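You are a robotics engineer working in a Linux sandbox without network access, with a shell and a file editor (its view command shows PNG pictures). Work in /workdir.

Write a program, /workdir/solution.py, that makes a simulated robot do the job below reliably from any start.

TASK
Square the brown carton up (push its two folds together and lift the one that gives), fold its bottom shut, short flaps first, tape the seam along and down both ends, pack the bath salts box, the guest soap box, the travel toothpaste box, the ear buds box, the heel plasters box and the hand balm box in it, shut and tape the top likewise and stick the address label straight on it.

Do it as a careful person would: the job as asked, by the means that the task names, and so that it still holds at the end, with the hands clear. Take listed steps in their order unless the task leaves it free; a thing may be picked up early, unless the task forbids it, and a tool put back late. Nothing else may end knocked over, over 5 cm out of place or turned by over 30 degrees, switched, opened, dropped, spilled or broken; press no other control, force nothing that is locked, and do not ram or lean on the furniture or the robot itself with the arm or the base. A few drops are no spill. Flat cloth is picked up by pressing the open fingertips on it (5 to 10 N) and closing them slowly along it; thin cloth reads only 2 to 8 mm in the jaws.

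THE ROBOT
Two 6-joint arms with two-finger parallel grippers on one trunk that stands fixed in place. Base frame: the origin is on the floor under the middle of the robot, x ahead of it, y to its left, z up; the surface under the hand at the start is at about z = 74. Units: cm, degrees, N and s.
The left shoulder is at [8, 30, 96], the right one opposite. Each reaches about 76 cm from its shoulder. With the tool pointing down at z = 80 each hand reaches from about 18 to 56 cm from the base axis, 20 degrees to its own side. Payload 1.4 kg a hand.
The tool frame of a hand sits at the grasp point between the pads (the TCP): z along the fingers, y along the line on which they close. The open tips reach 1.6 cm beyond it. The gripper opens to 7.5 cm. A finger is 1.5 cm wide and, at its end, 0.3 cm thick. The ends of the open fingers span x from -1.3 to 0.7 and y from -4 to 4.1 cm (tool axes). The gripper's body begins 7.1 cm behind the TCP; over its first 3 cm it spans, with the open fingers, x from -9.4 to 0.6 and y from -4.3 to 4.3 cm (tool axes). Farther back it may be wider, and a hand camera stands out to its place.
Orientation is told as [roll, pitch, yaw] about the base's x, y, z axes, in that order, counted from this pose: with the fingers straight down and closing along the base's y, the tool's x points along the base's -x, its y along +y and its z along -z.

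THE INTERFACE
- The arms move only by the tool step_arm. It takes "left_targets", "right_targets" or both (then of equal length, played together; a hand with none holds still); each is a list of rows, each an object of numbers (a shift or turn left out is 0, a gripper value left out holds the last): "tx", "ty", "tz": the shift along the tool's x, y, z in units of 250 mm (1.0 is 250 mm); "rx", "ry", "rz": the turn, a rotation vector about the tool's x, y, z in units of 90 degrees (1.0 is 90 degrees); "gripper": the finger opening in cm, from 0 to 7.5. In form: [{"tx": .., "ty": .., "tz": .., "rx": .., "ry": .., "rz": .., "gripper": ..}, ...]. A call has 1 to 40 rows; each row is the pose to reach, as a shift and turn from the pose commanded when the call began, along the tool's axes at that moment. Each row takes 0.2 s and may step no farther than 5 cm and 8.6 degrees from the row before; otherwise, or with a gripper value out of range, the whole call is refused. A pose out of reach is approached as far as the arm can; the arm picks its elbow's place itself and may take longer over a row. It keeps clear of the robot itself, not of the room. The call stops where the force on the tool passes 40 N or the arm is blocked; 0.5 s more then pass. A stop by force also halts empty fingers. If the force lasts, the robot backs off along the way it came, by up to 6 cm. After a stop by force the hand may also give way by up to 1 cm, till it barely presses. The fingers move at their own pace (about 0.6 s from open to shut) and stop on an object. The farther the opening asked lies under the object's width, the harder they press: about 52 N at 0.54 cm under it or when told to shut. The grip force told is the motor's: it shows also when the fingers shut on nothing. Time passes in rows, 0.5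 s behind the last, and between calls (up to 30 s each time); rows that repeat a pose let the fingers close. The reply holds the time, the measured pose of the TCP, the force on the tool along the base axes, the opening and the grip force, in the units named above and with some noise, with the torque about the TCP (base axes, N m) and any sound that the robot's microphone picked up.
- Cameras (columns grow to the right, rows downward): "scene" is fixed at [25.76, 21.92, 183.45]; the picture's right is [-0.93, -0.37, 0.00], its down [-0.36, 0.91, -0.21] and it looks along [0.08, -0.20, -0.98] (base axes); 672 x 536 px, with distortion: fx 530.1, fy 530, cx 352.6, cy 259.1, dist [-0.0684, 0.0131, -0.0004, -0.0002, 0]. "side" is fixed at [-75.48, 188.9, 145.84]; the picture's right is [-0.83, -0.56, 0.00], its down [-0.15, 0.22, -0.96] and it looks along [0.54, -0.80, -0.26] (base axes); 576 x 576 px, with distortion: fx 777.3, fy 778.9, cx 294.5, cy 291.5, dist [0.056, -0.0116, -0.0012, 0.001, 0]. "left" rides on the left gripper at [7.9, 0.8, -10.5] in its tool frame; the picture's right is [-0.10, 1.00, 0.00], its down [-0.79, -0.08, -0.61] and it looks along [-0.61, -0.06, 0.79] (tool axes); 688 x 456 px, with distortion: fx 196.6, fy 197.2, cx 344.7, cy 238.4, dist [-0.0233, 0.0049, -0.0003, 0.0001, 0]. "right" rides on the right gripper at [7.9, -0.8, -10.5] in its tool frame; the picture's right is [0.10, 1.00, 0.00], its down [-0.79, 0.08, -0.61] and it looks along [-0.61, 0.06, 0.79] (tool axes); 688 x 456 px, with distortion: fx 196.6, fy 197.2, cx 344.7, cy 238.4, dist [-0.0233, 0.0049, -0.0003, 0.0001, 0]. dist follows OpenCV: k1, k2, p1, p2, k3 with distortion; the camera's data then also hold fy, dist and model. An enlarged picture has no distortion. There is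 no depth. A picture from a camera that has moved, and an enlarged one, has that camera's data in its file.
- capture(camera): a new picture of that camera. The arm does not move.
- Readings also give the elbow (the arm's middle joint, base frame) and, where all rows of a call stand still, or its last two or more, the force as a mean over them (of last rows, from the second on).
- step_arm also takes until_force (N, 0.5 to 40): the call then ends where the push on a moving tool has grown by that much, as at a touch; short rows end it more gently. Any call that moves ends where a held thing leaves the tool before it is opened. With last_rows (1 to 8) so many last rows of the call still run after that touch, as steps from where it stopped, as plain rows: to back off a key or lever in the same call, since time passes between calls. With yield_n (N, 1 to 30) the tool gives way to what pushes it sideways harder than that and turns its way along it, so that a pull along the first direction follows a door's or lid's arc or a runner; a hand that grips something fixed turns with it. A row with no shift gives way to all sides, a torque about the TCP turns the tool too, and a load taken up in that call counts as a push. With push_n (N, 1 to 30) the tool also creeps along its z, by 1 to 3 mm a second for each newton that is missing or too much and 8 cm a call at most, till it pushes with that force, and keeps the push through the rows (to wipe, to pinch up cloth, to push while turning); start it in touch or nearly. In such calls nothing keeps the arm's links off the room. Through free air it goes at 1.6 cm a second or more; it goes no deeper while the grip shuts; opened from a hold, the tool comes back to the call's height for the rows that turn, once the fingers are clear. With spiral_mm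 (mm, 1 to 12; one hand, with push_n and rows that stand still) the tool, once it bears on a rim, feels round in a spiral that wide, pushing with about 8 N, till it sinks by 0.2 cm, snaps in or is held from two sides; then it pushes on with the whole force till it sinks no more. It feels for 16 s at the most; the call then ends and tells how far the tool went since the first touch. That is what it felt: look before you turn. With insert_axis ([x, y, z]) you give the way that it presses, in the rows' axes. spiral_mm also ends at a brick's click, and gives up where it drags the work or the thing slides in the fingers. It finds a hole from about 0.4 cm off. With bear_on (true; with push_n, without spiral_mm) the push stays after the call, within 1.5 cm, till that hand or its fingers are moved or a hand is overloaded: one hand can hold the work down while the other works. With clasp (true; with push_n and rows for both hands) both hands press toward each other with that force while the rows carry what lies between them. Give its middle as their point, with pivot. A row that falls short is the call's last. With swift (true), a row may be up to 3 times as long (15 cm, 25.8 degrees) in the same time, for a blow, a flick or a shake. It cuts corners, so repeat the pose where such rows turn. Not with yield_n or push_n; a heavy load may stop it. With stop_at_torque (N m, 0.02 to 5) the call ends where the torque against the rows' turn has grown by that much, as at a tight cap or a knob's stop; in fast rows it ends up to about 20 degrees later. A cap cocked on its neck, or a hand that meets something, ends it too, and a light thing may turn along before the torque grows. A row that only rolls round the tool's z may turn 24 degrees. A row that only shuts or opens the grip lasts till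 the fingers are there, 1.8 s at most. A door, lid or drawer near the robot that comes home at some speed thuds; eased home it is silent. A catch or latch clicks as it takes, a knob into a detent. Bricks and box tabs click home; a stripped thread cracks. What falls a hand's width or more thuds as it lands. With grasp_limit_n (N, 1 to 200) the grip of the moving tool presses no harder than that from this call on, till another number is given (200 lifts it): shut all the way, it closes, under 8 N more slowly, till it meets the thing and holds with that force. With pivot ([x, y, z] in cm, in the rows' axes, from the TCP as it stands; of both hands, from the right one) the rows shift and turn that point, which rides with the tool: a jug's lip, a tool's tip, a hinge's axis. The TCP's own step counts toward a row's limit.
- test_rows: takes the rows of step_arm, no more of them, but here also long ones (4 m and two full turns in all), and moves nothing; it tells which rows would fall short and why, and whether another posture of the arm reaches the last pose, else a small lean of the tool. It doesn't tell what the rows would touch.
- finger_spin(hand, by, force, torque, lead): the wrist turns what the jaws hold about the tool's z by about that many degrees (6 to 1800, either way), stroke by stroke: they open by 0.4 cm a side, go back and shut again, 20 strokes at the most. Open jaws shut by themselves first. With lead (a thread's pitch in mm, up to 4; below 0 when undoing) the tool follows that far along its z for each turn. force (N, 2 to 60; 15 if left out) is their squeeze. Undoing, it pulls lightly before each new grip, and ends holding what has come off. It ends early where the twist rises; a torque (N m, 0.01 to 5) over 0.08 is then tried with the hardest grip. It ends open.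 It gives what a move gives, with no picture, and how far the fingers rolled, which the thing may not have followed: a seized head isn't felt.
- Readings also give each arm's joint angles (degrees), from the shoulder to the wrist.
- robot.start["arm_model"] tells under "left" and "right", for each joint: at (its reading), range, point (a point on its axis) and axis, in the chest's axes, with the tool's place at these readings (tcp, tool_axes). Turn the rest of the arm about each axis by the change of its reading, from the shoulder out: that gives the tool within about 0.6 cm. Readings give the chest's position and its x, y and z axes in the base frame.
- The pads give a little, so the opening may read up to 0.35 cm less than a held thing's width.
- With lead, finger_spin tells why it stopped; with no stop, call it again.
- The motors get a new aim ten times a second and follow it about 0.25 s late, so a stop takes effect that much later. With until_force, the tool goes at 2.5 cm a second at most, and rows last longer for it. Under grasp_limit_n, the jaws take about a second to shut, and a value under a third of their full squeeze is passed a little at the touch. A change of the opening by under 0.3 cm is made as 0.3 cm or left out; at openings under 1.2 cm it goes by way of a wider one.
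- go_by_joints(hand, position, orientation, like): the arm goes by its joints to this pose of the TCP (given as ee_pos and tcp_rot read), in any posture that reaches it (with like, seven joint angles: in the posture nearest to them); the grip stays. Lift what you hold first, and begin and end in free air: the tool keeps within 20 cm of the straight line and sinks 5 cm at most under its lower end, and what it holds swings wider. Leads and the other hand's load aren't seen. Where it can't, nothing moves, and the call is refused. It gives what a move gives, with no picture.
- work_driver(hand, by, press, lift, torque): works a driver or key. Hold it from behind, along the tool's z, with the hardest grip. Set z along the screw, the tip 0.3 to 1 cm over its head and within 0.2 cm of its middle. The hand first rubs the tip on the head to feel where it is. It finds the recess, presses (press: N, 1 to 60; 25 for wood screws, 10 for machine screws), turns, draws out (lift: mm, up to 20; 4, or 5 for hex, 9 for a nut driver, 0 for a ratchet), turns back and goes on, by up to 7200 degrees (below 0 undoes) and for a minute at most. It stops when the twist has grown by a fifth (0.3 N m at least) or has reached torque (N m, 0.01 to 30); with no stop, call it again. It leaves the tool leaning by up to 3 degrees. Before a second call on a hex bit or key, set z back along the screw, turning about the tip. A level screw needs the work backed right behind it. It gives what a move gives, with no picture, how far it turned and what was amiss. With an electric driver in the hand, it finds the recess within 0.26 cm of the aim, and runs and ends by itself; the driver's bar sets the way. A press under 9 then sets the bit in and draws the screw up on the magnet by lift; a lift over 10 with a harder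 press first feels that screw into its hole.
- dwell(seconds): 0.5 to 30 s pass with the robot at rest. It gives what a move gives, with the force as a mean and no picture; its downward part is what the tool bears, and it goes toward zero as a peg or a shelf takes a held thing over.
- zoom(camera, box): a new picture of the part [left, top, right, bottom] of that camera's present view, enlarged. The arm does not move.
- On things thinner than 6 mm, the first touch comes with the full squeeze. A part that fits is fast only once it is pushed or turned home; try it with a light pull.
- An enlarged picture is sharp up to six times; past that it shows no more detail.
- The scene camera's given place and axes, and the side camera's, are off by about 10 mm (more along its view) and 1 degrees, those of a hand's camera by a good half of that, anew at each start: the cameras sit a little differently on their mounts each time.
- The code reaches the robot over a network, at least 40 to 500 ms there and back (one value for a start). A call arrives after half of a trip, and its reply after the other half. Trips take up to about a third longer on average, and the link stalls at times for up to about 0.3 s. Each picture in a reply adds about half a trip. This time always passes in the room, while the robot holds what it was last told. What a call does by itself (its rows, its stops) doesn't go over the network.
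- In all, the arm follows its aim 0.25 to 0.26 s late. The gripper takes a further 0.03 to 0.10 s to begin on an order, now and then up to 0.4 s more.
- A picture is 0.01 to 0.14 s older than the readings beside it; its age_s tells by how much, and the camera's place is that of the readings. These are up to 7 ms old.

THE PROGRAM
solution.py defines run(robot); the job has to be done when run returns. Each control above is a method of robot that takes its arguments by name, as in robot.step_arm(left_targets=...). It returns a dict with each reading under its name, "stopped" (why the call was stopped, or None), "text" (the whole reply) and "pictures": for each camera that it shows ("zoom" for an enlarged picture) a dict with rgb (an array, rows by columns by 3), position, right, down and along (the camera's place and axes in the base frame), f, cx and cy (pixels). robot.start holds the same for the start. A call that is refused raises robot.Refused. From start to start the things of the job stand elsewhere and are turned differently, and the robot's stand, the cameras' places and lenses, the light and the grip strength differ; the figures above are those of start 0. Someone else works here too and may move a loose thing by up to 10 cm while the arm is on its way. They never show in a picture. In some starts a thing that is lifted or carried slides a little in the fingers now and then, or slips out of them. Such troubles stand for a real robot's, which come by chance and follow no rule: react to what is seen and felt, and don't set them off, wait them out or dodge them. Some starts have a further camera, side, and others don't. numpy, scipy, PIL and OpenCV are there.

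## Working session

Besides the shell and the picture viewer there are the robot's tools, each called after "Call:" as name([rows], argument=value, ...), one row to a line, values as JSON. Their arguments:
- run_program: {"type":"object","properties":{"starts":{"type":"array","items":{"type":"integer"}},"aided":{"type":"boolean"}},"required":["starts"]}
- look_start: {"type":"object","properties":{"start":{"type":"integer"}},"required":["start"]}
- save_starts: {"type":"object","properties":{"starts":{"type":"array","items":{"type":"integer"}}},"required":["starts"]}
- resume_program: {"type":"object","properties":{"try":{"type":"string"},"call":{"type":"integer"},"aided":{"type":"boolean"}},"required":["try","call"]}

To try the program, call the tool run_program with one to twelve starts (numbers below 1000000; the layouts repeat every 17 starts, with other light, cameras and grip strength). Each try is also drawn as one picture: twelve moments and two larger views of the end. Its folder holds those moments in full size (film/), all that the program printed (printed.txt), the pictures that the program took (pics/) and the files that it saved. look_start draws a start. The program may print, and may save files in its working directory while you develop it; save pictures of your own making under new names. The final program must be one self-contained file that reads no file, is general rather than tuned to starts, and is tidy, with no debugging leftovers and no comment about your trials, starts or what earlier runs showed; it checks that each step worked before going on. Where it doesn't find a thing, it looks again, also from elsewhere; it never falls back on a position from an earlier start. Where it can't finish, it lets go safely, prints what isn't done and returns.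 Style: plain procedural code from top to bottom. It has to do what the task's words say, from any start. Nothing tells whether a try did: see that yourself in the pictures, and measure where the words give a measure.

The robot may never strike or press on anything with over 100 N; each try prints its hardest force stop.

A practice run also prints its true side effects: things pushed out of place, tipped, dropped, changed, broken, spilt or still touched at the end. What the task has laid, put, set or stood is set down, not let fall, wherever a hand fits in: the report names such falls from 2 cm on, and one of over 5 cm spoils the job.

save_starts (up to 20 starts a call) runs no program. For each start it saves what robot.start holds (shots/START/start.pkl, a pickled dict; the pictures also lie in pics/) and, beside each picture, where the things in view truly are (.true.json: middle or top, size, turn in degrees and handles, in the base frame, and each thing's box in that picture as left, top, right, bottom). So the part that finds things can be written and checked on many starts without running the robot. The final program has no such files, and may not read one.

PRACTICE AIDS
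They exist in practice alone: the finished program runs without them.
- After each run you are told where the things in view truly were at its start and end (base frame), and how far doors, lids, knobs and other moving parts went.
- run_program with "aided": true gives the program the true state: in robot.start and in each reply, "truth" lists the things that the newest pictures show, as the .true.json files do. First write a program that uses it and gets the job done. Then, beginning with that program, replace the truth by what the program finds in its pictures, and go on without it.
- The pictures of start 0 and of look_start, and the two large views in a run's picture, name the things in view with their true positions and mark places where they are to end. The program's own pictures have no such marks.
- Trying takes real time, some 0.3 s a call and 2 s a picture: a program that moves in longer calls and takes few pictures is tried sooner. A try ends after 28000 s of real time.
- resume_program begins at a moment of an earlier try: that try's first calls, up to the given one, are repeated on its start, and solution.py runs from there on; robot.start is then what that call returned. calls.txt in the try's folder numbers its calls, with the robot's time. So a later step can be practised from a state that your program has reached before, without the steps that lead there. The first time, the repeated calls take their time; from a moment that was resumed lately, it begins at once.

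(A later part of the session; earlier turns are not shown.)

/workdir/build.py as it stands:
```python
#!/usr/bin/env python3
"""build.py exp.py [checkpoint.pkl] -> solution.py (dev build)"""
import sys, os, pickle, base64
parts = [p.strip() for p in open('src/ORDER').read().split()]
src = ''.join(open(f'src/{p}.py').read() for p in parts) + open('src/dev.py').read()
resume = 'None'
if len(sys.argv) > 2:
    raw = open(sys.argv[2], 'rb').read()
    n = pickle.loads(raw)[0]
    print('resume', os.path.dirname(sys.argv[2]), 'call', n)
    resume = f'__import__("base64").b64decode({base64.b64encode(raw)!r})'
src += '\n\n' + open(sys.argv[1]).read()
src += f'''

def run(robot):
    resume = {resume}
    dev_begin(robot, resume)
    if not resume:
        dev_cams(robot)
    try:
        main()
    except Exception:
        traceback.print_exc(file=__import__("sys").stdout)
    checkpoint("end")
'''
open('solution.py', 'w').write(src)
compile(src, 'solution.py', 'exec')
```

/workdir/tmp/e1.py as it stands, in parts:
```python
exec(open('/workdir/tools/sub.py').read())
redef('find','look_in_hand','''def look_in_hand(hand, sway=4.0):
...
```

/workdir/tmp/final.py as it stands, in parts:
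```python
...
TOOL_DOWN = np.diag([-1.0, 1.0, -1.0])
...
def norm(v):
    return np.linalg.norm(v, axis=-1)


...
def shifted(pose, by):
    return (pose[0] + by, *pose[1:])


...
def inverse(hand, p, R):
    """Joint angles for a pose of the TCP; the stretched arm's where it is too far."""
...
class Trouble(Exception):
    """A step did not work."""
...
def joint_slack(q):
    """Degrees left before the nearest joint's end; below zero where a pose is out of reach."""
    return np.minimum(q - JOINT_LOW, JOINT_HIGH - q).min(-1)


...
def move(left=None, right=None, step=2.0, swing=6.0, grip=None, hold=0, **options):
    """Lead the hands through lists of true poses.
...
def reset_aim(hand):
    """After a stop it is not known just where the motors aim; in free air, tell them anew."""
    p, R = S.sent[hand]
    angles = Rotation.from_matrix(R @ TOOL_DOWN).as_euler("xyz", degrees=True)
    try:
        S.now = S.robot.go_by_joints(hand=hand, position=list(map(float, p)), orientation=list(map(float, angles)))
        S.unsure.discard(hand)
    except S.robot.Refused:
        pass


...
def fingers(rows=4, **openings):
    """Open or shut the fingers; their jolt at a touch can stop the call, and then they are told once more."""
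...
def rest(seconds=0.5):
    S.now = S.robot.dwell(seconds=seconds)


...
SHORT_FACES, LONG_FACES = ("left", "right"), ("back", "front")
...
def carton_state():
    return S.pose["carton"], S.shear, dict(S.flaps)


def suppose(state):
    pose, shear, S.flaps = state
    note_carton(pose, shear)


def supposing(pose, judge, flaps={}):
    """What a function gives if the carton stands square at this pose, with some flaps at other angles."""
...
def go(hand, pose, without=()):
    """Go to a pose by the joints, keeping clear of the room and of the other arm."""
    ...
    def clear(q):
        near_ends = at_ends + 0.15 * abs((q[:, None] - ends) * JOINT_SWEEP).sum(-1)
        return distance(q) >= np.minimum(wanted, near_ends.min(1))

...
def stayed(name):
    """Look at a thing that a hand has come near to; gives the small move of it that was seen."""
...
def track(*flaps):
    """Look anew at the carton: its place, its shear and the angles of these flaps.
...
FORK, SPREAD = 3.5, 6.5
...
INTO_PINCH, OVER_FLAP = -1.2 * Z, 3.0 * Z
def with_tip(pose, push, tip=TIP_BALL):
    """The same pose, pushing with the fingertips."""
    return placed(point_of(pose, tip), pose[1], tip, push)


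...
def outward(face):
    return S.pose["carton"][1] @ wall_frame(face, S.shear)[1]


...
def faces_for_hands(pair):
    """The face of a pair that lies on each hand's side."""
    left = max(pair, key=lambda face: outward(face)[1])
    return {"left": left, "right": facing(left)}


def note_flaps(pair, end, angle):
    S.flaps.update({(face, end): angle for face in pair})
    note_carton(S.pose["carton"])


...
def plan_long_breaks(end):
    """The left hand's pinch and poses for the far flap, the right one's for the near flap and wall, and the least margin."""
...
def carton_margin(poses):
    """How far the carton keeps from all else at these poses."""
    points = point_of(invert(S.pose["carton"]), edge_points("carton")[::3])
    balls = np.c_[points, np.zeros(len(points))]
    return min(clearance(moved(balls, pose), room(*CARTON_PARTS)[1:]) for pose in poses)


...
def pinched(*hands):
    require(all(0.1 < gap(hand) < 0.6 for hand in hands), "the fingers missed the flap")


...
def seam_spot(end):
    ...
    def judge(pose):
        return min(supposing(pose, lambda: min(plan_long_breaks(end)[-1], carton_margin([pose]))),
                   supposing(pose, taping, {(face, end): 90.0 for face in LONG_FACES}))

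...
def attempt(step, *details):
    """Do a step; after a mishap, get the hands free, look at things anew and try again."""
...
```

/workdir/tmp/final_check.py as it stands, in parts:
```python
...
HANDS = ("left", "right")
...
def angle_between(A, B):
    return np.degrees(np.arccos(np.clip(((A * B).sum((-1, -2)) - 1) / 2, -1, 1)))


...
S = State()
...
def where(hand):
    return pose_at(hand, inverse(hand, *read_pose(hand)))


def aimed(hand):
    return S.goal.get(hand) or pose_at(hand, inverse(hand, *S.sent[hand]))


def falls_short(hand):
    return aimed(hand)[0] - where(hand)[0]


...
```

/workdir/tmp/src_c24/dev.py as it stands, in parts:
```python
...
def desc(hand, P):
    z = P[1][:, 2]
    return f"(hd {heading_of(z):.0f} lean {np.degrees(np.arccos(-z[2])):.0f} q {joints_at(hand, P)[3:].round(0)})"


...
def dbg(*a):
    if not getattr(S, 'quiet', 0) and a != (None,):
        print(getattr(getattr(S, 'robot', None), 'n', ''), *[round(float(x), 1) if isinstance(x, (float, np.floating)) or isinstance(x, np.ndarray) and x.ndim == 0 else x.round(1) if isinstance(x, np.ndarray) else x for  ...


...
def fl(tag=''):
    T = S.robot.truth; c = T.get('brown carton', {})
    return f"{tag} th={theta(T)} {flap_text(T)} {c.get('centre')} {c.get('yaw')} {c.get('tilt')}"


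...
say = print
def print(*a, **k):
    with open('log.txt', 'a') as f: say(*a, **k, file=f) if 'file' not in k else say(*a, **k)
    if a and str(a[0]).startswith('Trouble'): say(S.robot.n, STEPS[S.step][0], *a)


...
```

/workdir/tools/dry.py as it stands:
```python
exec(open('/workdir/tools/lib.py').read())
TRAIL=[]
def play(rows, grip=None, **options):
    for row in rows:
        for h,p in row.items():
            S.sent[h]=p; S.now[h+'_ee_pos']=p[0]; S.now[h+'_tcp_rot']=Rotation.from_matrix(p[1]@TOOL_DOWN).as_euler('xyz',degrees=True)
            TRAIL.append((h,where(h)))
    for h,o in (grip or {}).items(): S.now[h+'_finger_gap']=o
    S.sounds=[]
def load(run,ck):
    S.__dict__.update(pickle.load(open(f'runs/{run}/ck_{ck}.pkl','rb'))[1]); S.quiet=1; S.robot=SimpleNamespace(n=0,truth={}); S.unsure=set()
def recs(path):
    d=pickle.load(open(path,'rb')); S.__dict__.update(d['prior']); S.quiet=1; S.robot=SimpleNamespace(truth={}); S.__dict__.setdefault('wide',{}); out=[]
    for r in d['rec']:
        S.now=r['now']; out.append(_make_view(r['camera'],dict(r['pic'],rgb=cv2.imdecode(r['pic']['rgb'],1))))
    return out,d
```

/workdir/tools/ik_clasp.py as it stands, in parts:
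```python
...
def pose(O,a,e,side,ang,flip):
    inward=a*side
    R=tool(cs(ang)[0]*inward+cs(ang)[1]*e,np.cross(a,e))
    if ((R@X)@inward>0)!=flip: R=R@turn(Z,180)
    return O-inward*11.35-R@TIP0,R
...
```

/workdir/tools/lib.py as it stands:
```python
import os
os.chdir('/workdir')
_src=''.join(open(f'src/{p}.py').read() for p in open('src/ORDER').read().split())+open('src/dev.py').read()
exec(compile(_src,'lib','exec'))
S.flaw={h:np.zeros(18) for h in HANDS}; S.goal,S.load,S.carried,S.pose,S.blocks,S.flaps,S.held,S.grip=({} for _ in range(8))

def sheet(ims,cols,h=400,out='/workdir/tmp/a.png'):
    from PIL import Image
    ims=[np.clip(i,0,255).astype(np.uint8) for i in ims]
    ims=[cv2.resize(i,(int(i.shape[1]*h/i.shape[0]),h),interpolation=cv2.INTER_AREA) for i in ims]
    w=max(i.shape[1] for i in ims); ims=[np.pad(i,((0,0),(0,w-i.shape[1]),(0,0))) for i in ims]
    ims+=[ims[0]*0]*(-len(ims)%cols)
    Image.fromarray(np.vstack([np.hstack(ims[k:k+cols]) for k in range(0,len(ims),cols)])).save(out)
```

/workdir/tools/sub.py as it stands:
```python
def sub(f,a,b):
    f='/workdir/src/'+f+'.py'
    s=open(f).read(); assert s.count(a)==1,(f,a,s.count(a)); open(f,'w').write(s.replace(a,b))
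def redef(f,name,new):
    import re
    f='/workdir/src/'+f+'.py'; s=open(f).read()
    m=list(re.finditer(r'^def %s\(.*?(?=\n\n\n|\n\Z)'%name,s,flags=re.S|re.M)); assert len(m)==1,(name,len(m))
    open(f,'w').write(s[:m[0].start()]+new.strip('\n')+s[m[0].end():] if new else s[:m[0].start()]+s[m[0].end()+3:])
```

```bash
cd /workdir && export OMP_NUM_THREADS=1 && ls runs/133_start141/ | tr '\n' ' ' | cut -c1-1500; cat > tmp/drift.py <<'E'
exec(open('/workdir/tools/dry.py').read())
import glob,os,sys
d='runs/'+sys.argv[1]
fs=sorted(glob.glob(d+'/rec_*.pkl'),key=lambda f:int(re.findall(r'\d+',os.path.basename(f))[0]))
for f in fs:
    p=pickle.load(open(f,'rb')); S.__dict__.update(p['prior']); S.now=p['rec'][-1]['now']
    say(os.path.basename(f),*[(h[0],falls_short(h).round(1).tolist(),round(float(angle_between(aimed(h)[1],where(h)[1])),1),where(h)[0].round().tolist()) for h in HANDS[:1]],S.unsure,S.held)
E
python3 tmp/drift.py 133_start141 | cut -c1-150
```

```text
calls.txt ck_01.pkl ck_02.pkl ck_03.pkl ck_04.pkl ck_05.pkl ck_06.pkl ck_07.pkl ck_08.pkl ck_09.pkl ck_10.pkl ck_11.pkl ck_12.pkl ck_13.pkl ck_14.pkl ck_15.pkl ck_16.pkl ck_17.pkl ck_904.pkl ck_end.pkl film film.png log.txt pics printed.txt rec_0066_relocate.pkl rec_0070_relocate.pkl rec_0082_relocate.pkl rec_0085_relocate.pkl rec_0100_relocate.pkl rec_0103_relocate.pkl rec_0119_relocate.pkl rec_0121_relocate.pkl rec_0136_relocate.pkl rec_0139_relocate.pkl rec_0147_track.pkl rec_0150_relocate.pkl rec_0166_relocate.pkl rec_0170_track.pkl rec_0179_track.pkl rec_0187_track.pkl rec_0196_track.pkl rec_0214_track.pkl rec_0223_track.pkl rec_0234_track.pkl rec_0240_track.pkl rec_0250_track.pkl rec_0257_track.pkl rec_0268_track.pkl rec_0275_track.pkl rec_0308_track.pkl rec_0323_track.pkl rec_0329_track.pkl rec_0339_track.pkl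 rec_0346_track.pkl rec_0379_track.pkl rec_0384_track.pkl rec_0386_relocate.pkl rec_0390_relocate.pkl rec_0397_hand.pkl rec_0399_track.pkl rec_0441_track.pkl rec_0480_track.pkl rec_0485_track.pkl rec_0495_track.pkl rec_0501_track.pkl rec_0511_track.pkl rec_0516_track.pkl rec_0518_relocate.pkl rec_0532_relocate.pkl rec_0542_hand.pkl rec_0552_track.pkl rec_0555_relocate.pkl rec_0563_relocate.pkl rec_0569_track.pkl rec_0572_relocate.pkl rec_0588_relocate.pkl rec_0604_track.pkl rec_0611_relocate.pkl rec_0621_hand.pkl rec_0631_track.pkl rec_0635_relocate.pkl rec_0649_relocate.pkl rec_0658_hand.pkl rec_0666_track.pkl rec_0670_relocate.pkl rec_0685_relocate.pkl rec_0702_t
rec_0066_relocate.pkl ('l', [0.5, -0.4, 0.1], 1.7, [14.0, 58.0, 100.0]) set() {}
rec_0070_relocate.pkl ('l', [0.5, -0.3, 0.0], 1.7, [14.0, 58.0, 100.0]) set() {}
rec_0082_relocate.pkl ('l', [0.5, -0.3, -0.0], 1.7, [14.0, 58.0, 100.0]) set() {}
rec_0085_relocate.pkl ('l', [0.5, -0.3, -0.0], 1.7, [14.0, 58.0, 100.0]) set() {}
rec_0100_relocate.pkl ('l', [0.1, 0.2, 0.2], 0.6, [36.0, 36.0, 99.0]) set() {}
rec_0103_relocate.pkl ('l', [0.1, 0.2, 0.2], 0.6, [36.0, 36.0, 99.0]) set() {}
rec_0119_relocate.pkl ('l', [0.2, 0.2, 0.1], 0.8, [36.0, 36.0, 99.0]) set() {}
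rec_0121_relocate.pkl ('l', [0.2, 0.2, 0.1], 0.8, [36.0, 36.0, 99.0]) set() {}
rec_0136_relocate.pkl ('l', [0.2, 0.2, 0.1], 0.8, [36.0, 36.0, 99.0]) set() {}
rec_0139_relocate.pkl ('l', [0.2, 0.2, 0.1], 0.8, [36.0, 36.0, 99.0]) set() {}
rec_0147_track.pkl ('l', [0.2, 0.2, -0.0], 0.4, [36.0, 36.0, 99.0]) set() {}
rec_0150_relocate.pkl ('l', [0.2, 0.2, -0.0], 0.4, [36.0, 36.0, 99.0]) set() {}
rec_0166_relocate.pkl ('l', [0.2, -0.1, 0.1], 0.5, [36.0, 36.0, 99.0]) set() {}
rec_0170_track.pkl ('l', [0.2, -0.1, 0.1], 0.5, [36.0, 36.0, 99.0]) set() {}
rec_0179_track.pkl ('l', [-0.1, 0.2, -0.4], 0.3, [50.0, 11.0, 80.0]) set() {}
rec_0187_track.pkl ('l', [0.0, 0.0, 0.1], 0.2, [36.0, 36.0, 99.0]) set() {}
rec_0196_track.pkl ('l', [-0.0, 0.3, -0.1], 0.5, [48.0, 11.0, 82.0]) set() {}
rec_0214_track.pkl ('l', [0.2, -0.0, 0.1], 0.4, [36.0, 36.0, 99.0]) set() {}
rec_0223_track.pkl ('l', [-0.1, 0.2, -0.1], 0.3, [47.0, 16.0, 80.0]) set() {}
rec_0234_track.pkl ('l', [0.1, 0.1, -0.0], 0.6, [36.0, 36.0, 99.0]) set() {}
rec_0240_track.pkl ('l', [0.0, -0.1, 0.4], 0.7, [34.0, 2.0, 90.0]) set() {}
rec_0250_track.pkl ('l', [0.0, 0.1, 0.1], 0.6, [36.0, 36.0, 99.0]) set() {}
rec_0257_track.pkl ('l', [0.0, 0.2, -0.1], 0.3, [39.0, 6.0, 102.0]) set() {}
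rec_0268_track.pkl ('l', [-0.1, -0.1, 0.2], 0.2, [37.0, 36.0, 99.0]) set() {}
rec_0275_track.pkl ('l', [0.0, 0.1, -0.3], 0.4, [38.0, 4.0, 102.0]) set() {}
rec_0308_track.pkl ('l', [-0.1, -0.0, -0.1], 0.1, [37.0, 36.0, 99.0]) set() {}
rec_0323_track.pkl ('l', [-0.0, -0.2, 0.1], 0.4, [37.0, 36.0, 99.0]) set() {}
rec_0329_track.pkl ('l', [0.1, -0.0, 0.1], 0.5, [33.0, -0.0, 100.0]) set() {}
rec_0339_track.pkl ('l', [0.0, 0.1, 0.1], 0.6, [36.0, 36.0, 99.0]) set() {}
rec_0346_track.pkl ('l', [-0.0, 0.2, 0.3], 0.2, [52.0, 0.0, 101.0]) set() {}
rec_0379_track.pkl ('l', [0.0, 0.0, 0.0], 0.8, [36.0, 36.0, 99.0]) set() {}
rec_0384_track.pkl ('l', [-0.0, 0.0, -0.0], 0.5, [37.0, 36.0, 99.0]) set() {}
rec_0386_relocate.pkl ('l', [-0.0, 0.0, -0.0], 0.5, [37.0, 36.0, 99.0]) set() {}
rec_0390_relocate.pkl ('l', [0.0, 0.0, -0.0], 0.4, [36.0, 36.0, 99.0]) set() {}
rec_0397_hand.pkl ('l', [0.1, 0.0, -0.0], 0.5, [36.0, 36.0, 99.0]) set() {'right': 'gun'}
rec_0399_track.pkl ('l', [0.1, 0.0, -0.0], 0.5, [36.0, 36.0, 99.0]) set() {'right': 'gun'}
rec_0441_track.pkl ('l', [0.1, 0.2, 0.0], 0.5, [36.0, 36.0, 99.0]) set() {}
rec_0480_track.pkl ('l', [-0.0, 0.0, 0.2], 0.4, [37.0, 36.0, 99.0]) set() {}
rec_0485_track.pkl ('l', [-0.1, -0.1, -0.3], 0.3, [56.0, 4.0, 90.0]) set() {}
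rec_0495_track.pkl ('l', [0.2, 0.1, 0.1], 0.3, [36.0, 36.0, 99.0]) set() {}
rec_0501_track.pkl ('l', [0.2, -0.3, 0.4], 0.5, [43.0, 3.0, 93.0]) set() {}
rec_0511_track.pkl ('l', [0.1, 0.1, 0.2], 0.3, [36.0, 36.0, 99.0]) set() {}
rec_0516_track.pkl ('l', [0.1, 0.1, 0.2], 0.4, [36.0, 36.0, 99.0]) set() {}
rec_0518_relocate.pkl ('l', [0.1, 0.1, 0.2], 0.4, [36.0, 36.0, 99.0]) set() {}
rec_0532_relocate.pkl ('l', [-0.1, 0.2, 0.2], 0.6, [37.0, 36.0, 99.0]) set() {}
rec_0542_hand.pkl ('l', [-0.0, 0.2, 0.2], 0.6, [37.0, 36.0, 99.0]) set() {'right': 'heel plasters box'}
rec_0552_track.pkl ('l', [0.0, 0.2, 0.1], 0.5, [36.0, 36.0, 99.0]) set() {}
rec_0555_relocate.pkl ('l', [0.0, 0.2, 0.1], 0.5, [36.0, 36.0, 99.0]) set() {}
rec_0563_relocate.pkl ('l', [0.0, 0.1, -0.3], 0.3, [67.0, 39.0, 81.0]) set() {}
rec_0569_track.pkl ('l', [0.0, -0.0, 0.2], 0.3, [36.0, 36.0, 99.0]) set() {}
rec_0572_relocate.pkl ('l', [0.0, -0.0, 0.2], 0.3, [36.0, 36.0, 99.0]) set() {}
rec_0588_relocate.pkl ('l', [0.2, 0.1, 0.1], 0.4, [36.0, 36.0, 99.0]) set() {}
rec_0604_track.pkl ('l', [0.2, 0.1, -0.0], 0.4, [36.0, 36.0, 99.0]) set() {}
rec_0611_relocate.pkl ('l', [0.2, 0.1, -0.0], 0.4, [36.0, 36.0, 99.0]) set() {}
rec_0621_hand.pkl ('l', [0.2, 0.0, -0.0], 0.4, [36.0, 36.0, 99.0]) set() {'right': 'travel toothpaste box'}
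rec_0631_track.pkl ('l', [0.2, 0.0, -0.0], 0.4, [36.0, 36.0, 99.0]) set() {}
rec_0635_relocate.pkl ('l', [0.2, 0.0, -0.0], 0.4, [36.0, 36.0, 99.0]) set() {}
rec_0649_relocate.pkl ('l', [0.3, 0.2, 0.6], 1.1, [36.0, 36.0, 98.0]) set() {}
rec_0658_hand.pkl ('l', [0.4, 0.2, 0.6], 1.1, [36.0, 36.0, 98.0]) set() {'right': 'guest soap box'}
rec_0666_track.pkl ('l', [0.4, 0.3, 0.6], 1.1, [36.0, 36.0, 98.0]) set() {}
rec_0670_relocate.pkl ('l', [0.4, 0.3, 0.6], 1.1, [36.0, 36.0, 98.0]) set() {}
rec_0685_relocate.pkl ('l', [0.3, 0.1, 0.5], 1.2, [36.0, 36.0, 98.0]) set() {}
rec_0702_track.pkl ('l', [0.3, 0.1, 0.5], 1.0, [36.0, 36.0, 99.0]) set() {}
rec_0709_relocate.pkl ('l', [0.3, 0.1, 0.5], 1.0, [36.0, 36.0, 99.0]) set() {}
rec_0722_track.pkl ('l', [0.6, -0.0, 1.0], 1.8, [36.0, 36.0, 98.0]) set() {}
rec_0726_relocate.pkl ('l', [0.6, -0.0, 1.0], 1.8, [36.0, 36.0, 98.0]) set() {}
rec_0734_track.pkl ('l', [0.4, 0.1, 1.2], 2.0, [36.0, 36.0, 98.0]) set() {}
rec_0737_relocate.pkl ('l', [0.4, 0.1, 1.2], 2.0, [36.0, 36.0, 98.0]) set() {}
rec_0748_hand.pkl ('l', [0.6, 0.1, 1.1], 1.7, [36.0, 36.0, 98.0]) set() {'right': 'bath salts box'}
rec_0756_track.pkl ('l', [0.6, 0.1, 1.1], 1.7, [36.0, 36.0, 98.0]) set() {}
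rec_0760_relocate.pkl ('l', [0.6, 0.1, 1.1], 1.7, [36.0, 36.0, 98.0]) set() {}
rec_0769_hand.pkl ('l', [0.6, 0.1, 1.1], 1.6, [36.0, 36.0, 98.0]) set() {'right': 'hand balm box'}
rec_0778_track.pkl ('l', [0.7, 0.2, 1.0], 1.6, [36.0, 36.0, 98.0]) set() {}
rec_0781_relocate.pkl ('l', [0.7, 0.2, 1.0], 1.6, [36.0, 36.0, 98.0]) set() {}
rec_0790_hand.pkl ('l', [0.7, 0.2, 1.0], 1.6, [36.0, 36.0, 98.0]) set() {'right': 'ear buds box'}
rec_0799_track.pkl ('l', [0.7, 0.2, 1.0], 1.5, [36.0, 36.0, 98.0]) set() {}
rec_0807_track.pkl ('l', [1.4, 0.1, 1.6], 1.2, [36.0, -6.0, 92.0]) set() {}
rec_0841_track.pkl ('l', [0.5, 0.1, 1.1], 1.6, [36.0, 36.0, 98.0]) set() {}
rec_0856_track.pkl ('l', [0.5, 0.1, 1.2], 1.6, [36.0, 36.0, 98.0]) set() {}
rec_0862_track.pkl ('l', [1.2, 0.2, 1.7], 1.5, [46.0, -5.0, 92.0]) set() {}
rec_0872_track.pkl ('l', [0.6, 0.2, 1.1], 1.7, [36.0, 36.0, 98.0]) set() {}
rec_0878_track.pkl ('l', [1.2, 0.3, 1.4], 1.3, [44.0, 1.0, 92.0]) set() {}
rec_0888_track.pkl ('l', [0.5, 0.2, 1.1], 1.7, [36.0, 36.0, 98.0]) set() {}
rec_0894_track.pkl ('l', [0.9, 0.1, 1.7], 1.5, [45.0, 2.0, 92.0]) set() {}
rec_0904_track.pkl ('l', [0.6, 0.2, 1.1], 1.8, [36.0, 36.0, 98.0]) set() {}
rec_0911_track.pkl ('l', [1.2, 0.5, 1.6], 1.2, [50.0, -2.0, 93.0]) set() {}
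rec_0957_track.pkl ('l', [0.6, 0.0, 1.2], 1.5, [36.0, 36.0, 98.0]) set() {}
rec_0963_track.pkl ('l', [0.6, 0.0, 1.1], 1.5, [36.0, 36.0, 98.0]) set() {}
rec_0970_track.pkl ('l', [0.7, 0.3, 1.5], 1.3, [45.0, 19.0, 92.0]) set() {}
rec_0980_track.pkl ('l', [0.6, 0.2, 1.0], 1.8, [36.0, 36.0, 98.0]) set() {}
rec_0987_track.pkl ('l', [1.1, 0.1, 1.7], 1.6, [49.0, 1.0, 93.0]) set() {}
rec_1025_track.pkl ('l', [0.2, 0.2, 0.1], 1.2, [36.0, 36.0, 99.0]) set() {}
rec_1033_track.pkl ('l', [0.1, 0.0, -0.4], 0.3, [50.0, 0.0, 95.0]) set() {}
rec_1072_track.pkl ('l', [0.1, 0.0, 0.2], 0.5, [36.0, 36.0, 99.0]) set() {}
rec_1078_track.pkl ('l', [0.1, 0.0, 0.2], 0.6, [36.0, 36.0, 99.0]) set() {}
rec_1085_track.pkl ('l', [0.1, -0.1, -0.1], 0.2, [41.0, -2.0, 93.0]) set() {}
rec_1095_track.pkl ('l', [0.3, 0.0, -0.2], 0.2, [36.0, 36.0, 99.0]) set() {}
rec_1101_track.pkl ('l', [-0.1, 0.2, -0.4], 0.5, [44.0, 1.0, 94.0]) set() {}
rec_1111_track.pkl ('l', [0.1, 0.2, -0.0], 0.4, [36.0, 36.0, 99.0]) set() {}
rec_1117_track.pkl ('l', [-0.2, 0.0, -0.1], 0.4, [44.0, 1.0, 93.0]) set() {}
rec_1127_track.pkl ('l', [0.1, 0.1, 0.0], 0.5, [36.0, 36.0, 99.0]) set() {}
rec_1134_track.pkl ('l', [-0.2, 0.2, -0.3], 0.4, [50.0, -2.0, 95.0]) set() {}
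rec_1170_track.pkl ('l', [0.1, -0.1, 0.1], 0.5, [36.0, 36.0, 99.0]) set() {}
rec_1176_track.pkl ('l', [0.1, -0.1, 0.1], 0.6, [36.0, 36.0, 99.0]) set() {}
rec_1183_track.pkl ('l', [-0.1, 0.1, -0.1], 0.2, [41.0, -2.0, 93.0]) set() {}
rec_1193_track.pkl ('l', [0.0, 0.1, -0.1], 0.4, [36.0, 36.0, 99.0]) set() {}
rec_1199_track.pkl ('l', [-0.1, -0.1, 0.0], 0.2, [43.0, 1.0, 93.0]) set() {}
rec_1209_track.pkl ('l', [-0.0, 0.1, 0.0], 0.4, [37.0, 36.0, 99.0]) set() {}
rec_1215_track.pkl ('l', [-0.0, 0.1, -0.3], 0.2, [43.0, 1.0, 94.0]) set() {}
rec_1225_track.pkl ('l', [0.3, 0.1, 0.1], 0.8, [36.0, 36.0, 99.0]) set() {}
rec_1232_track.pkl ('l', [0.0, -0.2, -0.3], 0.3, [50.0, -1.0, 95.0]) set() {}
rec_1263_track.pkl ('l', [0.1, -0.0, 0.0], 0.4, [36.0, 36.0, 99.0]) set() {}
rec_1269_track.pkl ('l', [0.1, -0.0, 0.0], 0.4, [36.0, 36.0, 99.0]) set() {}
```

```bash
cd /workdir && grep -n "call \|checkpoint\|TROUBLE" runs/133_start141/log.txt | cut -c1-220 | head -50; grep -n "def step_arm\|class Wrap\|short" src/dev.py
```

```text
3:DONE find the things cpu 21 == checkpoint 01 at call 64 t=185.8
11:DONE lay the tape gun ready cpu 1 == checkpoint 02 at call 82 t=238.3
46:DONE make room cpu 11 == checkpoint 03 at call 167 t=411.2
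76:DONE square the carton up cpu 7 == checkpoint 04 at call 234 t=581.1
82:DONE stand the carton on its top cpu 2 == checkpoint 05 at call 250 t=620.1
87:DONE set the carton square cpu 1 == checkpoint 06 at call 268 t=659.8
97:DONE fold the short bottom flaps cpu 5 == checkpoint 07 at call 323 t=807.4
107:DONE fold the long bottom flaps cpu 2 == checkpoint 08 at call 379 t=944.8
115:  [call 409 heard: rip, rip]
119:  [call 413 heard: rip, rip]
121:  [call 414 heard: rip, rip]
123:  [call 419 heard: rip, rip, rip, rip, rip]
126:  [call 425 heard: rip, rip]
128:  [call 426 heard: rip]
130:  [call 427 heard: snap]
136:DONE tape the bottom cpu 4 == checkpoint 09 at call 452 t=1157.0
158:DONE turn the carton over cpu 6 == checkpoint 10 at call 516 t=1330.5
176:DONE pack the heel plasters box cpu 4 == checkpoint 11 at call 553 t=1416.2
182:563 TROUBLE Trouble('the travel toothpaste box has moved') @ pack_box:2739 > shift_box:2641 > take_box:2548 > seen_from:1398 > stayed:1380 > require:190  th=87.4  [50.0, -11.4, 79.2] -64.0 90
195:  [call 595 step_arm: stopped in row 4 (right hand): the held thing left the tool; the comma F [-0.1, -0.2, 0.2] [3.3, 5.3, -2.1]]
196:595 TROUBLE Trouble('a move was stopped') @ pack_box:2742 > take_box:2559 > lift:703 > move:321 > play:347  th=87.4 bb=90 fb=90 lb=90 lt=10 [50.0, -11.4, 79.2] -64.0 90
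211:DONE pack the travel toothpaste box cpu 9 == checkpoint 12 at call 632 t=1575.7
229:DONE pack the guest soap box cpu 5 == checkpoint 13 at call 667 t=1658.4
240:  [call 693 step_arm: stopped in row 6 (right hand): the held thing left the tool; the comma F [0.8, 0.2, 0.8] [-1.0, -0.5, -1.5]]
241:693 TROUBLE Trouble('a move was stopped') @ pack_box:2744 > put_in_slot:2689 > go:681 > move:321 > play:347  th=87.4 bb=90 fb=90 lb=90 lt=9 [49.7, -11.6, 79.2] -64.0 90
248:714 TROUBLE Trouble('the hand does not get at the bath salts box') @ pack_box:2739 > shift_box:2641 > take_box:2552 > require:190  th=87.4 bb=90 fb=90 lb=90 lt=9 [49.7, -11.6, 79.2] -64.0 90
269:DONE pack the bath salts box cpu 16 == checkpoint 14 at call 757 t=1847.3
282:DONE pack the hand balm box cpu 3 == checkpoint 15 at call 779 t=1890.9
295:DONE pack the ear buds box cpu 3 == checkpoint 16 at call 800 t=1934.3
305:DONE fold the short top flaps cpu 6 == checkpoint 17 at call 856 t=2091.1
323:957 TROUBLE Trouble('the long flaps stand too far open') @ fold_long_flaps:2926 > require:190  th=87.6 bt=53 fb=90 ft=-1 lb=90 lt=89 [49.0, 18.2, 79.2] -9.0 90
334:  [call 1013 step_arm: stopped in row 4 (left hand): the held thing left the tool; the comman F [1.4, -0.6, 0.2] [-0.6, 0.0, 0.5]]
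335:1013 TROUBLE Trouble('a move was stopped') @ fold_long_flaps:2924 > break_long_flaps:1740 > move:321 > play:347  th=87.6 bb=90 bt=52 fb=90 ft=-1 lt=89 rt=89 [50.7, 0.2, 79.2] -26.0 90
343:1072 TROUBLE Trouble('the long flaps stand too far open') @ fold_long_flaps:2926 > require:190  th=87.5 bb=90 bt=52 lt=89 rt=89 [48.4, -4.2, 79.3] -21.0 90
363:1170 TROUBLE Trouble('the long flaps stand too far open') @ fold_long_flaps:2926 > require:190  th=87.5 bb=90 bt=52 lt=89 rt=89 [48.0, -4.4, 79.3] -25.0 90
383:1263 TROUBLE Trouble('the long flaps stand too far open') @ fold_long_flaps:2926 > require:190  th=87.5 bb=90 bt=43 lt=89 rt=88 [50.4, -1.6, 79.3] -29.0 90
386:== checkpoint end at call 1270 t=2985.0
35:                if name != "test_rows" and any(w in l for w in ("short", "clear of", "reach")): print(f"  [call {self.n} text: {l[:250]}]")
273:    return f"HELD {fl()} drift {drift:.1f} z {falls_short('left')[2]:.1f} roll {7.8 * y[2] * np.sign(y @ across):.2f}"
```

```bash
cd /workdir && grep -n "def supposing" -B12 -A14 src/*.py | cut -d- -f2- | cut -c1-170; grep -n "JOINT_LOW\s*=\|JOINT_HIGH\s*=\|JOINT_LOW," src/kin.py; grep -n "S.unsure\|reset_aim" src/*.py
```

```text
129-        S.blocks[name] = blocks_at(pose, blocks)
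130-
131-
132-def carton_state():
133-    return S.pose["carton"], S.shear, dict(S.flaps)
134-
135-
136-def suppose(state):
137-    pose, shear, S.flaps = state
138-    note_carton(pose, shear)
139-
140-
src/shapes.py:141:def supposing(pose, judge, flaps={}):
142-    """What a function gives if the carton stands square at this pose, with some flaps at other angles."""
143-    before = carton_state()
144-    suppose((pose, 90.0, {**S.flaps, **flaps}))
145-    try:
146-        return judge()
147-    finally:
148-        suppose(before)
149-
150-
151-def on_table(pose, blocks):
152-    """The pose at the height where these blocks of it rest on the table."""
153-    places, axes, halves = map(np.array, zip(*blocks))
154-    return shifted(pose, (TABLE - (point_of(pose, places)[:, 2] - (abs(pose[1][2] @ axes) * halves).sum(1)).min()) * Z)
155-
21:JOINT_LOW = np.array([-140.0, -88.0, 22.0, -88.0, -88.0, -118.0])
22:JOINT_HIGH = np.array([140.0, 118.0, 175.0, 88.0, 88.0, 118.0])
src/motion.py:27:    S.unsure, S.packed, S.awkward = set(), set(), set()
src/motion.py:168:            S.unsure.update(hands)
src/motion.py:174:                S.unsure.add(hand)
src/motion.py:179:def reset_aim(hand):
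src/motion.py:185:        S.unsure.discard(hand)
src/plan.py:130:    if hand in S.unsure:
src/plan.py:131:        reset_aim(hand)
```

```bash
cd /workdir && cp -r src tmp/src_c25 && cat > tmp/e.py <<'E'
exec(open('/workdir/tools/sub.py').read())
sub('plan','''    if hand in S.unsure:
        reset_aim(hand)''','''    if hand in S.unsure or norm(falls_short(hand)) > 0.55:
        reset_aim(hand)''')
redef('motion','reset_aim','''def reset_aim(hand):
    """After a stop or at a joint's end it is not known just where the motors aim; in free air, tell them anew."""
    p, R = S.sent[hand]
    if joint_slack(inverse(hand, p, R)) < 1:
        return
    angles = Rotation.from_matrix(R @ TOOL_DOWN).as_euler("xyz", degrees=True)
    try:
        S.now = S.robot.go_by_joints(hand=hand, position=list(map(float, p)), orientation=list(map(float, angles)))
        S.unsure.discard(hand)
    except S.robot.Refused:
        pass
''')
sub('motion','''    try:
        S.now = S.robot.go_by_joints(hand=hand, position=list(map(float, p)), orientation=list(map(float, angles)))
''','''    dbg('reaim', hand, hand in S.unsure, S.held.get(hand), p, falls_short(hand))
    try:
        S.now = S.robot.go_by_joints(hand=hand, position=list(map(float, p)), orientation=list(map(float, angles)))
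        dbg('reaimed', falls_short(hand), S.now["stopped"])
''')
sub('shapes','''def supposing(pose, judge, flaps={}):
    """What a function gives if the carton stands square at this pose, with some flaps at other angles."""
    before = carton_state()
    suppose((pose, 90.0, {**S.flaps, **flaps}))''','''def supposing(pose, judge, flaps={}, shear=90.0):
    """What a function gives if the carton stands at this pose, with some flaps at other angles."""
    before = carton_state()
    suppose((pose, shear, {**S.flaps, **flaps}))''')
sub('fold','''def note_flaps(pair, end, angle):
    S.flaps.update({(face, end): angle for face in pair})''','''def flaps_at(pair, end, angle):
    return {(face, end): angle for face in pair}


def note_flaps(pair, end, angle):
    S.flaps.update(flaps_at(pair, end, angle))''')
redef('fold','break_long_flaps','''def break_near_flap(face, end, path, pinch):
    """The right hand holds the near long flap down till its crease gives, while the left one pinches the far flap."""
    go("right", shifted(path[0], OVER_FLAP + outward(face)))
    stayed("carton")
    move([pinch], [shifted(path[0], outward(face))], step=1.0)
    fingers(5, left=0)
    pinched("left")
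    fork_flap("right", face, end, path, pinch)
    move([pinch], [with_tip(path[-1], -8 * Z)])
    rest(15)
    move(right=path[:0:-1], step=1.5)
    dbg(fl("back"))
    note_flaps([face], end, 53.0)


def break_long_flaps(end):
    """Fold the long flaps for the first time; they spring back about half way."""
    far, near = faces_for_hands(LONG_FACES).values()
    plan = supposing(S.pose["carton"], lambda: plan_long_breaks(end), flaps_at(LONG_FACES, end, 0.0), S.shear)
    pinch, far_path, near_path, backing, least = plan
    dbg("break long", least.round(1), desc("left", pinch), desc("left", far_path[-1]), desc("right", near_path[0]), desc("right", near_path[-1]), desc("right", backing[1]))
    fingers(left=5, right=FORK)
    go("left", shifted(pinch, OVER_FLAP - INTO_PINCH))
    if S.flaps.get((near, end), 0.0) < 45:
        break_near_flap(near, end, near_path, pinch)
    fingers(right=SPREAD)
    go("right", backing[0])
    move(right=backing[1:], step=0.8)
    fork_flap("left", far, end, far_path[:5], backing[1])
    move([far_path[3], far_path[2], shifted(far_path[2], 4 * Z)], backing[::-1], step=1.5)
    note_flaps([far], end, 37.0)
''')
sub('tape','''        return min(supposing(pose, lambda: min(plan_long_breaks(end)[-1], carton_margin([pose]))),
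                   supposing(pose, taping, {(face, end): 90.0 for face in LONG_FACES}))''','''        return min(supposing(pose, lambda: min(plan_long_breaks(end)[-1], carton_margin([pose])), flaps_at(LONG_FACES, end, 0.0)),
                   supposing(pose, taping, flaps_at(LONG_FACES, end, 90.0)))''')
E
python3 tmp/e.py && cat > exp/far.py <<'E'
_fork = fork_flap
FIRST=[1]
def fork_flap(hand, *a):
    if hand == "left" and FIRST:
        FIRST.clear()
        raise Trouble("test")
    _fork(hand, *a)

def main():
    track()
    print(attempt(fold_long_flaps, "top"), fl(''))
E
python3 build.py exp/far.py runs/133_start141/ck_904.pkl; cat final.py
```

```text
resume runs/133_start141 call 901
#!/usr/bin/env python3
"""final.py -> solution.py without the dev parts"""
import ast, re, sys
parts = open('src/ORDER').read().split()
src = ''.join(open(f'src/{p}.py').read() for p in parts)
lines = [line for line in src.splitlines(True) if not re.match(r'\s*dbg\(', line)]
for f in ast.parse(''.join(lines)).body:
    if isinstance(f, ast.FunctionDef):
        names = [n for n in ast.walk(f) if isinstance(n, ast.Name)]
        read = {n.id for n in names if isinstance(n.ctx, ast.Load)}
        for n in sorted(names, key=lambda n: -n.col_offset):
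            if isinstance(n.ctx, ast.Store) and n.id not in read and n.id != '_':
                l = lines[n.lineno - 1]
                lines[n.lineno - 1] = l[:n.col_offset] + '_' + l[n.end_col_offset:]
src = ''.join(lines)
out = sys.argv[1] if len(sys.argv) > 1 else 'solution.py'
open(out, 'w').write(src)
compile(src, out, 'exec')
print(len(src.splitlines()), 'lines', 'dbg' in src)
```

Call:
resume_program(try="runs/133_start141", call=904, aided=true)

```text
start 141: the program ran to its end; ended at 2548 s after 159 calls; force stops 0; side effects: none; picture: runs/137_start141/film.png
truly, at the start (base frame, cm): brown carton middle [50.3, 3.5, 74.2], turned -90.0 degrees; bath salts box middle [52.3, 31.6, 76.0], turned -140.0 degrees; brown carton inside top [45.8, 3.5, 81.8], turned -90.0 degrees; guest soap box middle [43.6, 20.6, 75.5], turned 149.0 degrees; travel toothpaste box middle [70.2, 3.2, 75.4], turned -93.0 degrees; ear buds box middle [60.4, -30.4, 75.9], turned 28.0 degrees; heel plasters box middle [54.5, 46.1, 75.2], turned -149.0 degrees; hand balm box middle [46.7, -31.2, 76.0], turned -75.0 degrees; address label middle [69.8, 25.5, 81.5], turned -74.0 degrees; brown carton back bottom flap middle [41.3, -11.5, 75.1], turned to 0.0 degrees (shut 90.0, open 0.0); brown carton right bottom flap middle [41.7, -15.0, 74.4], turned to -0.0 degrees (shut 90.0, open 0.0); brown carton front bottom flap middle [41.4, 3.5, 74.2], turned to 0.0 degrees (shut 90.0, open 0.0); brown carton back wall middle [50.2, -11.5, 75.1], turned to 178.0 degrees (shut 90.0, open 0.0); brown carton right wall middle [50.2, -15.0, 74.4], turned to 2.0 degrees (shut 90.0, open 0.0); brown carton left bottom flap middle [41.8, 7.0, 74.8], turned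 to 0.0 degrees (shut 90.0, open 0.0); brown carton left wall middle [50.3, 7.0, 74.8], turned to 2.0 degrees (shut 90.0, open 0.0)
truly, at the end (base frame, cm): brown carton middle [52.3, -1.6, 79.2], turned -29.0 degrees; guest soap box middle [52.8, -13.6, 76.2], turned 151.0 degrees; ear buds box middle [49.9, -6.8, 80.4], turned 63.0 degrees; heel plasters box middle [56.9, -8.4, 75.9], turned 152.0 degrees; hand balm box middle [46.6, -12.7, 79.6], turned -36.0 degrees; address label middle [69.8, 25.5, 81.5], turned -74.0 degrees; red tape gun middle [43.3, -51.8, 76.9], turned 57.0 degrees; brown carton back top flap middle [46.8, -12.7, 86.6], turned to 53.2 degrees (shut 90.0, open 0.0); brown carton back wall middle [45.3, -15.3, 79.2], turned to 92.4 degrees (shut 90.0, open 0.0); brown carton right top flap middle [55.1, -12.2, 84.0], turned to 88.7 degrees (shut 90.0, open 0.0); brown carton left top flap middle [42.4, -4.8, 84.0], turned to 88.8 degrees (shut 90.0, open 0.0); brown carton back bottom flap middle [47.2, -12.0, 74.2], turned to 90.0 degrees (shut 90.0, open 0.0); brown carton right wall middle [58.5, -14.0, 79.2], turned to 87.6 degrees (shut 90.0, open 0.0); brown carton front top flap middle [51.3, -3.4, 87.5], turned to 32.8 degrees (shut 90.0, open 0.0); brown carton left wall middle [39.0, -3.0, 79.2], turned to 87.6 degrees (shut 90.0, open 0.0); brown carton right bottom flap middle [55.1, -12.2, 74.5], turned to 89.7 degrees (shut 90.0, open 0.0)
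truly, parts that move: brown carton back bottom flap turns from 90 (shut) to 0 (open) degrees: 0 at the start, 0 to 90 on the way, 90 at the end; brown carton right bottom flap turns from 90 (shut) to 0 (open) degrees: -0 at the start, -0 to 89.7 on the way, 89.7 at the end; brown carton front bottom flap turns from 90 (shut) to 0 (open) degrees: 0 at the start, 0 to 90 on the way, 90 at the end; brown carton back wall turns from 90 (shut) to 0 (open) degrees: 178 at the start, 92.4 to 178 on the way, 92.4 at the end; brown carton right wall turns from 90 (shut) to 0 (open) degrees: 2 at the start, 2 to 87.6 on the way, 87.6 at the end; brown carton left bottom flap turns from 90 (shut) to 0 (open) degrees: 0 at the start, 0 to 0 on the way, 0 at the end; brown carton left wall turns from 90 (shut) to 0 (open) degrees: 2 at the start, 2 to 87.6 on the way, 87.6 at the end; brown carton back top flap turns from 90 (shut) to 0 (open) degrees: -1 at the start, -1 to 90.3 on the way, 53.2 at the end
977 fold the long top flaps Trouble: test
```

```bash
cd /workdir && cut -c1-200 runs/137_start141/log.txt | grep -v "^.... push right" | head -50
```

```text
904 TRACK true [48.5 -8.8 79.2] hd -30 up [0. 0. 1.] th 87 bb=90 bt=-1 ft=-1 lt=89 rb=90 rt=87 | prior (1.5,1.8,0.0) hd 3.7 sh 0  | seen (-0.1,0.0,0.0) hd -0.1 sh 0  0.9
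904 first_good 1 1.7
904 slide left 11.4 (hd -30 lean 48 q [ 6. -3. -5.]) (hd -26 lean 48 q [ 6. -4. -7.])
907 reaim left False None [45.2  1.8 92.4] [1.  0.1 2. ]
908 reaimed [ 0.7 -0.1  1.3] None
911 TRACK true [48.5 -8.8 79.2] hd -30 up [0. 0. 1.] th 87 bb=90 bt=-1 fb=90 ft=-1 lt=89 rb=90 rt=87 | prior (-0.1,0.0,-0.0) hd -0.1 sh 0  | seen (-0.1,-0.0,-0.0) hd -0.1 sh 0  0.77
914 carried th=87.4 bb=90 bt=-1 fb=90 ft=-1 lt=89 rb=90 rt=87 [52.2, -1.8, 79.2] -30.0 90
921 TRACK true [48.7 -8.6 79.2] hd -30 up [ 0. -0.  1.] th 87 bb=90 bt=-1 ft=-2 lt=89 rb=90 rt=87 | prior (1.3,1.6,0.0) hd 3.6 sh 0  | seen (-0.1,0.0,0.0) hd 0.1 sh 0  0.9
921 slide left 11.4 (hd -29 lean 48 q [ 6. -3. -5.]) (hd -26 lean 48 q [ 6. -4. -7.])
927 TRACK true [48.7 -8.6 79.2] hd -30 up [ 0. -0.  1.] th 87 bb=90 bt=-1 fb=90 ft=-2 lt=89 rb=90 rt=87 | prior (-0.1,0.0,-0.0) hd 0.1 sh 0  | seen (-0.1,0.1,-0.0) hd 0.2 sh 0  0.88
930 carried th=87.4 bb=90 bt=-1 fb=90 lt=89 rb=90 rt=87 [52.2, -1.8, 79.2] -29.0 90
937 TRACK true [48.7 -8.6 79.2] hd -29 up [ 0. -0.  1.] th 87 bb=90 bt=-1 ft=-2 lt=89 rb=90 rt=87 | prior (1.3,1.6,0.0) hd 3.4 sh 0  | seen (-0.1,0.0,0.0) hd -0.0 sh 0  0.89
937 slide left 11.4 (hd -29 lean 48 q [ 6. -3. -5.]) (hd -26 lean 48 q [ 6. -4. -7.])
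943 TRACK true [48.7 -8.6 79.2] hd -29 up [0. 0. 1.] th 87 bb=90 bt=-1 fb=90 ft=-2 lt=89 rb=90 rt=87 | prior (-0.1,0.0,-0.0) hd -0.0 sh 0  | seen (-0.1,0.0,-0.0) hd -0.0 sh 0  0.88
946 carried th=87.4 bb=90 bt=-1 fb=90 ft=-1 lt=89 rb=90 rt=87 [52.2, -1.8, 79.2] -30.0 90
953 TRACK true [48.7 -8.6 79.2] hd -30 up [ 0. -0.  1.] th 87 bb=90 bt=-1 ft=-1 lt=89 rb=90 rt=87 | prior (1.3,1.6,0.0) hd 3.5 sh 0  | seen (-0.1,0.1,0.0) hd 0.1 sh 0  0.91
953 break long 2.3 (hd -29 lean 42 q [21. -2. -5.]) (hd -29 lean 42 q [ 15.  -8. -12.]) (hd 61 lean 16 q [ 61. -12.  43.]) (hd 61 lean 16 q [ 56. -12.  48.]) (hd 61 lean 60 q [-15. -47. -37.])
960 TRACK true [48.7 -8.6 79.2] hd -30 up [ 0. -0.  1.] th 87 bb=90 bt=-1 fb=90 ft=-1 lt=89 rb=90 rt=87 | prior (-0.1,0.1,-0.0) hd 0.1 sh 0  | seen (-0.0,0.1,-0.0) hd 0.5 sh 1  0.92
965 push right 15 [6.  0.1 0.4] [ 0.1 -0.  -0.1] [-10.3  -7.2   0.1]  th=87.6 bb=90 bt=11 fb=90 lt=89 rb=90 rt=87 [52.2, -1.8, 79.2] -29.0 90
966 push right 30 [5.5 1.  0.3] [ 0.5  0.7 -0.1] [-2.5 -6.3  4.3]  th=87.6 bb=90 bt=19 fb=90 lt=89 rb=90 rt=88 [52.2, -1.8, 79.2] -29.0 90
967 push right 30 [6.6 0.8 0.4] [ 0.3  0.4 -0.1] [-4.1 -6.4  4.7]  th=87.6 bb=90 bt=21 fb=90 ft=1 lt=89 rb=90 rt=88 [52.2, -1.8, 79.2] -29.0 90
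968 push right 45 [7.3 0.7 0.3] [0.3 0.3 0.1] [-9.  -6.2  3.4]  th=87.6 bb=90 bt=39 fb=90 ft=1 lt=89 rb=90 rt=88 [52.2, -1.8, 79.2] -29.0 90
969 push right 60 [ 7.8 -0.1  0.3] [-0.  -0.2  0.6] [-1.9 -3.   5.9]  th=87.6 bb=90 bt=64 fb=90 ft=1 lt=89 rb=90 rt=89 [52.2, -1.8, 79.2] -29.0 90
970 push right 75 [7.  0.  0.2] [-0.1 -0.2  0.5] [ 1.3 -0.2  7.2]  th=87.6 bb=90 bt=79 fb=90 lt=89 rb=90 rt=89 [52.2, -1.8, 79.2] -29.0 90
971 push right 90 [ 6.3  0.4 -0.2] [-0.2 -0.   0.1] [3.  1.9 7.8]  th=87.6 bb=90 bt=90 fb=90 lt=90 rb=90 rt=90 [52.2, -1.8, 79.2] -29.0 90
974 back th=87.6 bb=90 bt=53 fb=90 lt=89 rb=90 rt=89 [52.2, -1.8, 79.2] -29.0 90
977 TROUBLE Trouble('test') @ fold_long_flaps:2940 > break_long_flaps:1755 > fork_flap:3379  th=87.6 bb=90 bt=53 fb=90 lt=89 rb=90 rt=89 [52.2, -1.8, 79.2] -29.0 90
Trouble: test
988 TRACK true [48.7 -8.6 79.2] hd -29 up [0. 0. 1.] th 88 bb=90 bt=53 lt=89 rb=90 rt=89 | prior (-0.0,0.1,0.0) hd 0.4 sh 0  | seen (-0.1,-0.1,0.0) hd -0.1 sh -0  0.9
989 first_good 1 1.7
989 slide left 11.4 (hd -30 lean 48 q [ 6. -3. -5.]) (hd -26 lean 48 q [ 6. -4. -7.])
995 TRACK true [48.7 -8.6 79.2] hd -29 up [0. 0. 1.] th 88 bb=90 bt=53 fb=90 lt=89 rb=90 rt=89 | prior (-0.1,-0.0,-0.0) hd -0.1 sh -0  | seen (-0.1,-0.0,-0.0) hd 0.1 sh 0  0.92
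998 carried th=87.6 bb=90 bt=53 fb=90 ft=-1 lt=89 rb=90 rt=89 [52.2, -1.8, 79.2] -30.0 90
1005 TRACK true [48.7 -8.6 79.2] hd -29 up [ 0. -0.  1.] th 88 bb=90 bt=53 ft=-2 lt=89 rb=90 rt=89 | prior (1.3,1.6,0.0) hd 3.3 sh 0  | seen (-0.1,0.0,0.0) hd -0.1 sh 0  0.88
1005 slide left 11.4 (hd -29 lean 48 q [ 6. -3. -5.]) (hd -26 lean 48 q [ 6. -4. -7.])
1008 reaim left False None [45.4  2.  92.4] [ 0.1 -0.4  0.4]
1009 reaimed [ 0.3 -0.2  0.5] None
1012 TRACK true [48.7 -8.5 79.2] hd -29 up [0. 0. 1.] th 88 bb=90 bt=53 fb=90 ft=-2 lt=89 rb=90 rt=89 | prior (-0.1,0.0,-0.0) hd -0.1 sh 0  | seen (-0.1,0.0,-0.0) hd 0.1 sh 0  0.86
1015 carried th=87.6 bb=90 bt=53 fb=90 ft=-1 lt=89 rb=90 rt=89 [52.3, -1.7, 79.2] -29.0 90
1022 TRACK true [48.8 -8.5 79.2] hd -29 up [ 0. -0.  1.] th 88 bb=90 bt=53 ft=-1 lt=89 rb=90 rt=89 | prior (1.2,1.5,0.0) hd 3.3 sh 0  | seen (-0.1,-0.0,0.0) hd -0.1 sh 0  0.89
1022 slide left 11.4 (hd -29 lean 48 q [ 6. -3. -5.]) (hd -26 lean 48 q [ 6. -4. -7.])
1028 TRACK true [48.8 -8.5 79.2] hd -29 up [0. 0. 1.] th 88 bb=90 bt=53 fb=90 ft=-1 lt=89 rb=90 rt=89 | prior (-0.1,-0.0,-0.0) hd -0.1 sh 0  | seen (-0.1,-0.0,-0.0) hd -0.2 sh -0  0.86
1031 carried th=87.6 bb=90 bt=53 fb=90 ft=-1 lt=89 rb=90 rt=89 [52.3, -1.7, 79.2] -29.0 90
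1038 TRACK true [48.8 -8.5 79.2] hd -29 up [0. 0. 1.] th 88 bb=90 bt=53 ft=-1 lt=89 rb=90 rt=89 | prior (1.2,1.5,0.0) hd 3.4 sh -0  | seen (-0.1,-0.0,0.0) hd 0.0 sh 0  0.89
1038 break long 2.3 (hd -29 lean 42 q [21. -2. -5.]) (hd -29 lean 42 q [ 15.  -7. -12.]) (hd 61 lean 16 q [ 62. -12.  43.]) (hd 61 lean 16 q [ 56. -12.  48.]) (hd 61 lean 60 q [-15. -47. -37.])
1048 push left 15 [6.  0.3 0.1] [ 0.2 -0.  -0.1] [-1.9 10.  -0.2]  th=87.6 bb=90 bt=53 fb=90 ft=13 lt=89 rb=90 rt=89 [52.3, -1.6, 79.2] -29.0 90
1049 push left 30 [5.8 1.6 0.1] [-0.4 -1.1 -0.2] [-2.9 11.1  1.8]  th=87.6 bb=90 bt=53 fb=90 ft=15 lt=89 rb=90 rt=89 [52.3, -1.6, 79.2] -29.0 90
1050 push left 30 [8.  0.9 0.1] [ 0.  -0.4  0. ] [4.1 4.9 5.6]  th=87.6 bb=90 bt=53 fb=90 ft=24 lt=89 rb=90 rt=89 [52.3, -1.6, 79.2] -29.0 90
1051 push left 45 [8.8 0.1 0.1] [ 0.3 -0.   0.7] [5.  4.5 5.4]  th=87.6 bb=90 bt=53 fb=90 ft=50 lt=89 rb=90 rt=89 [52.3, -1.6, 79.2] -29.0 90
1052 push left 60 [8.3 0.2 0. ] [ 0.2 -0.1  0.6] [-0.2  7.5  8.5]  th=87.6 bb=90 bt=54 fb=90 ft=66 lt=89 rb=90 rt=89 [52.3, -1.6, 79.2] -29.0 90
```

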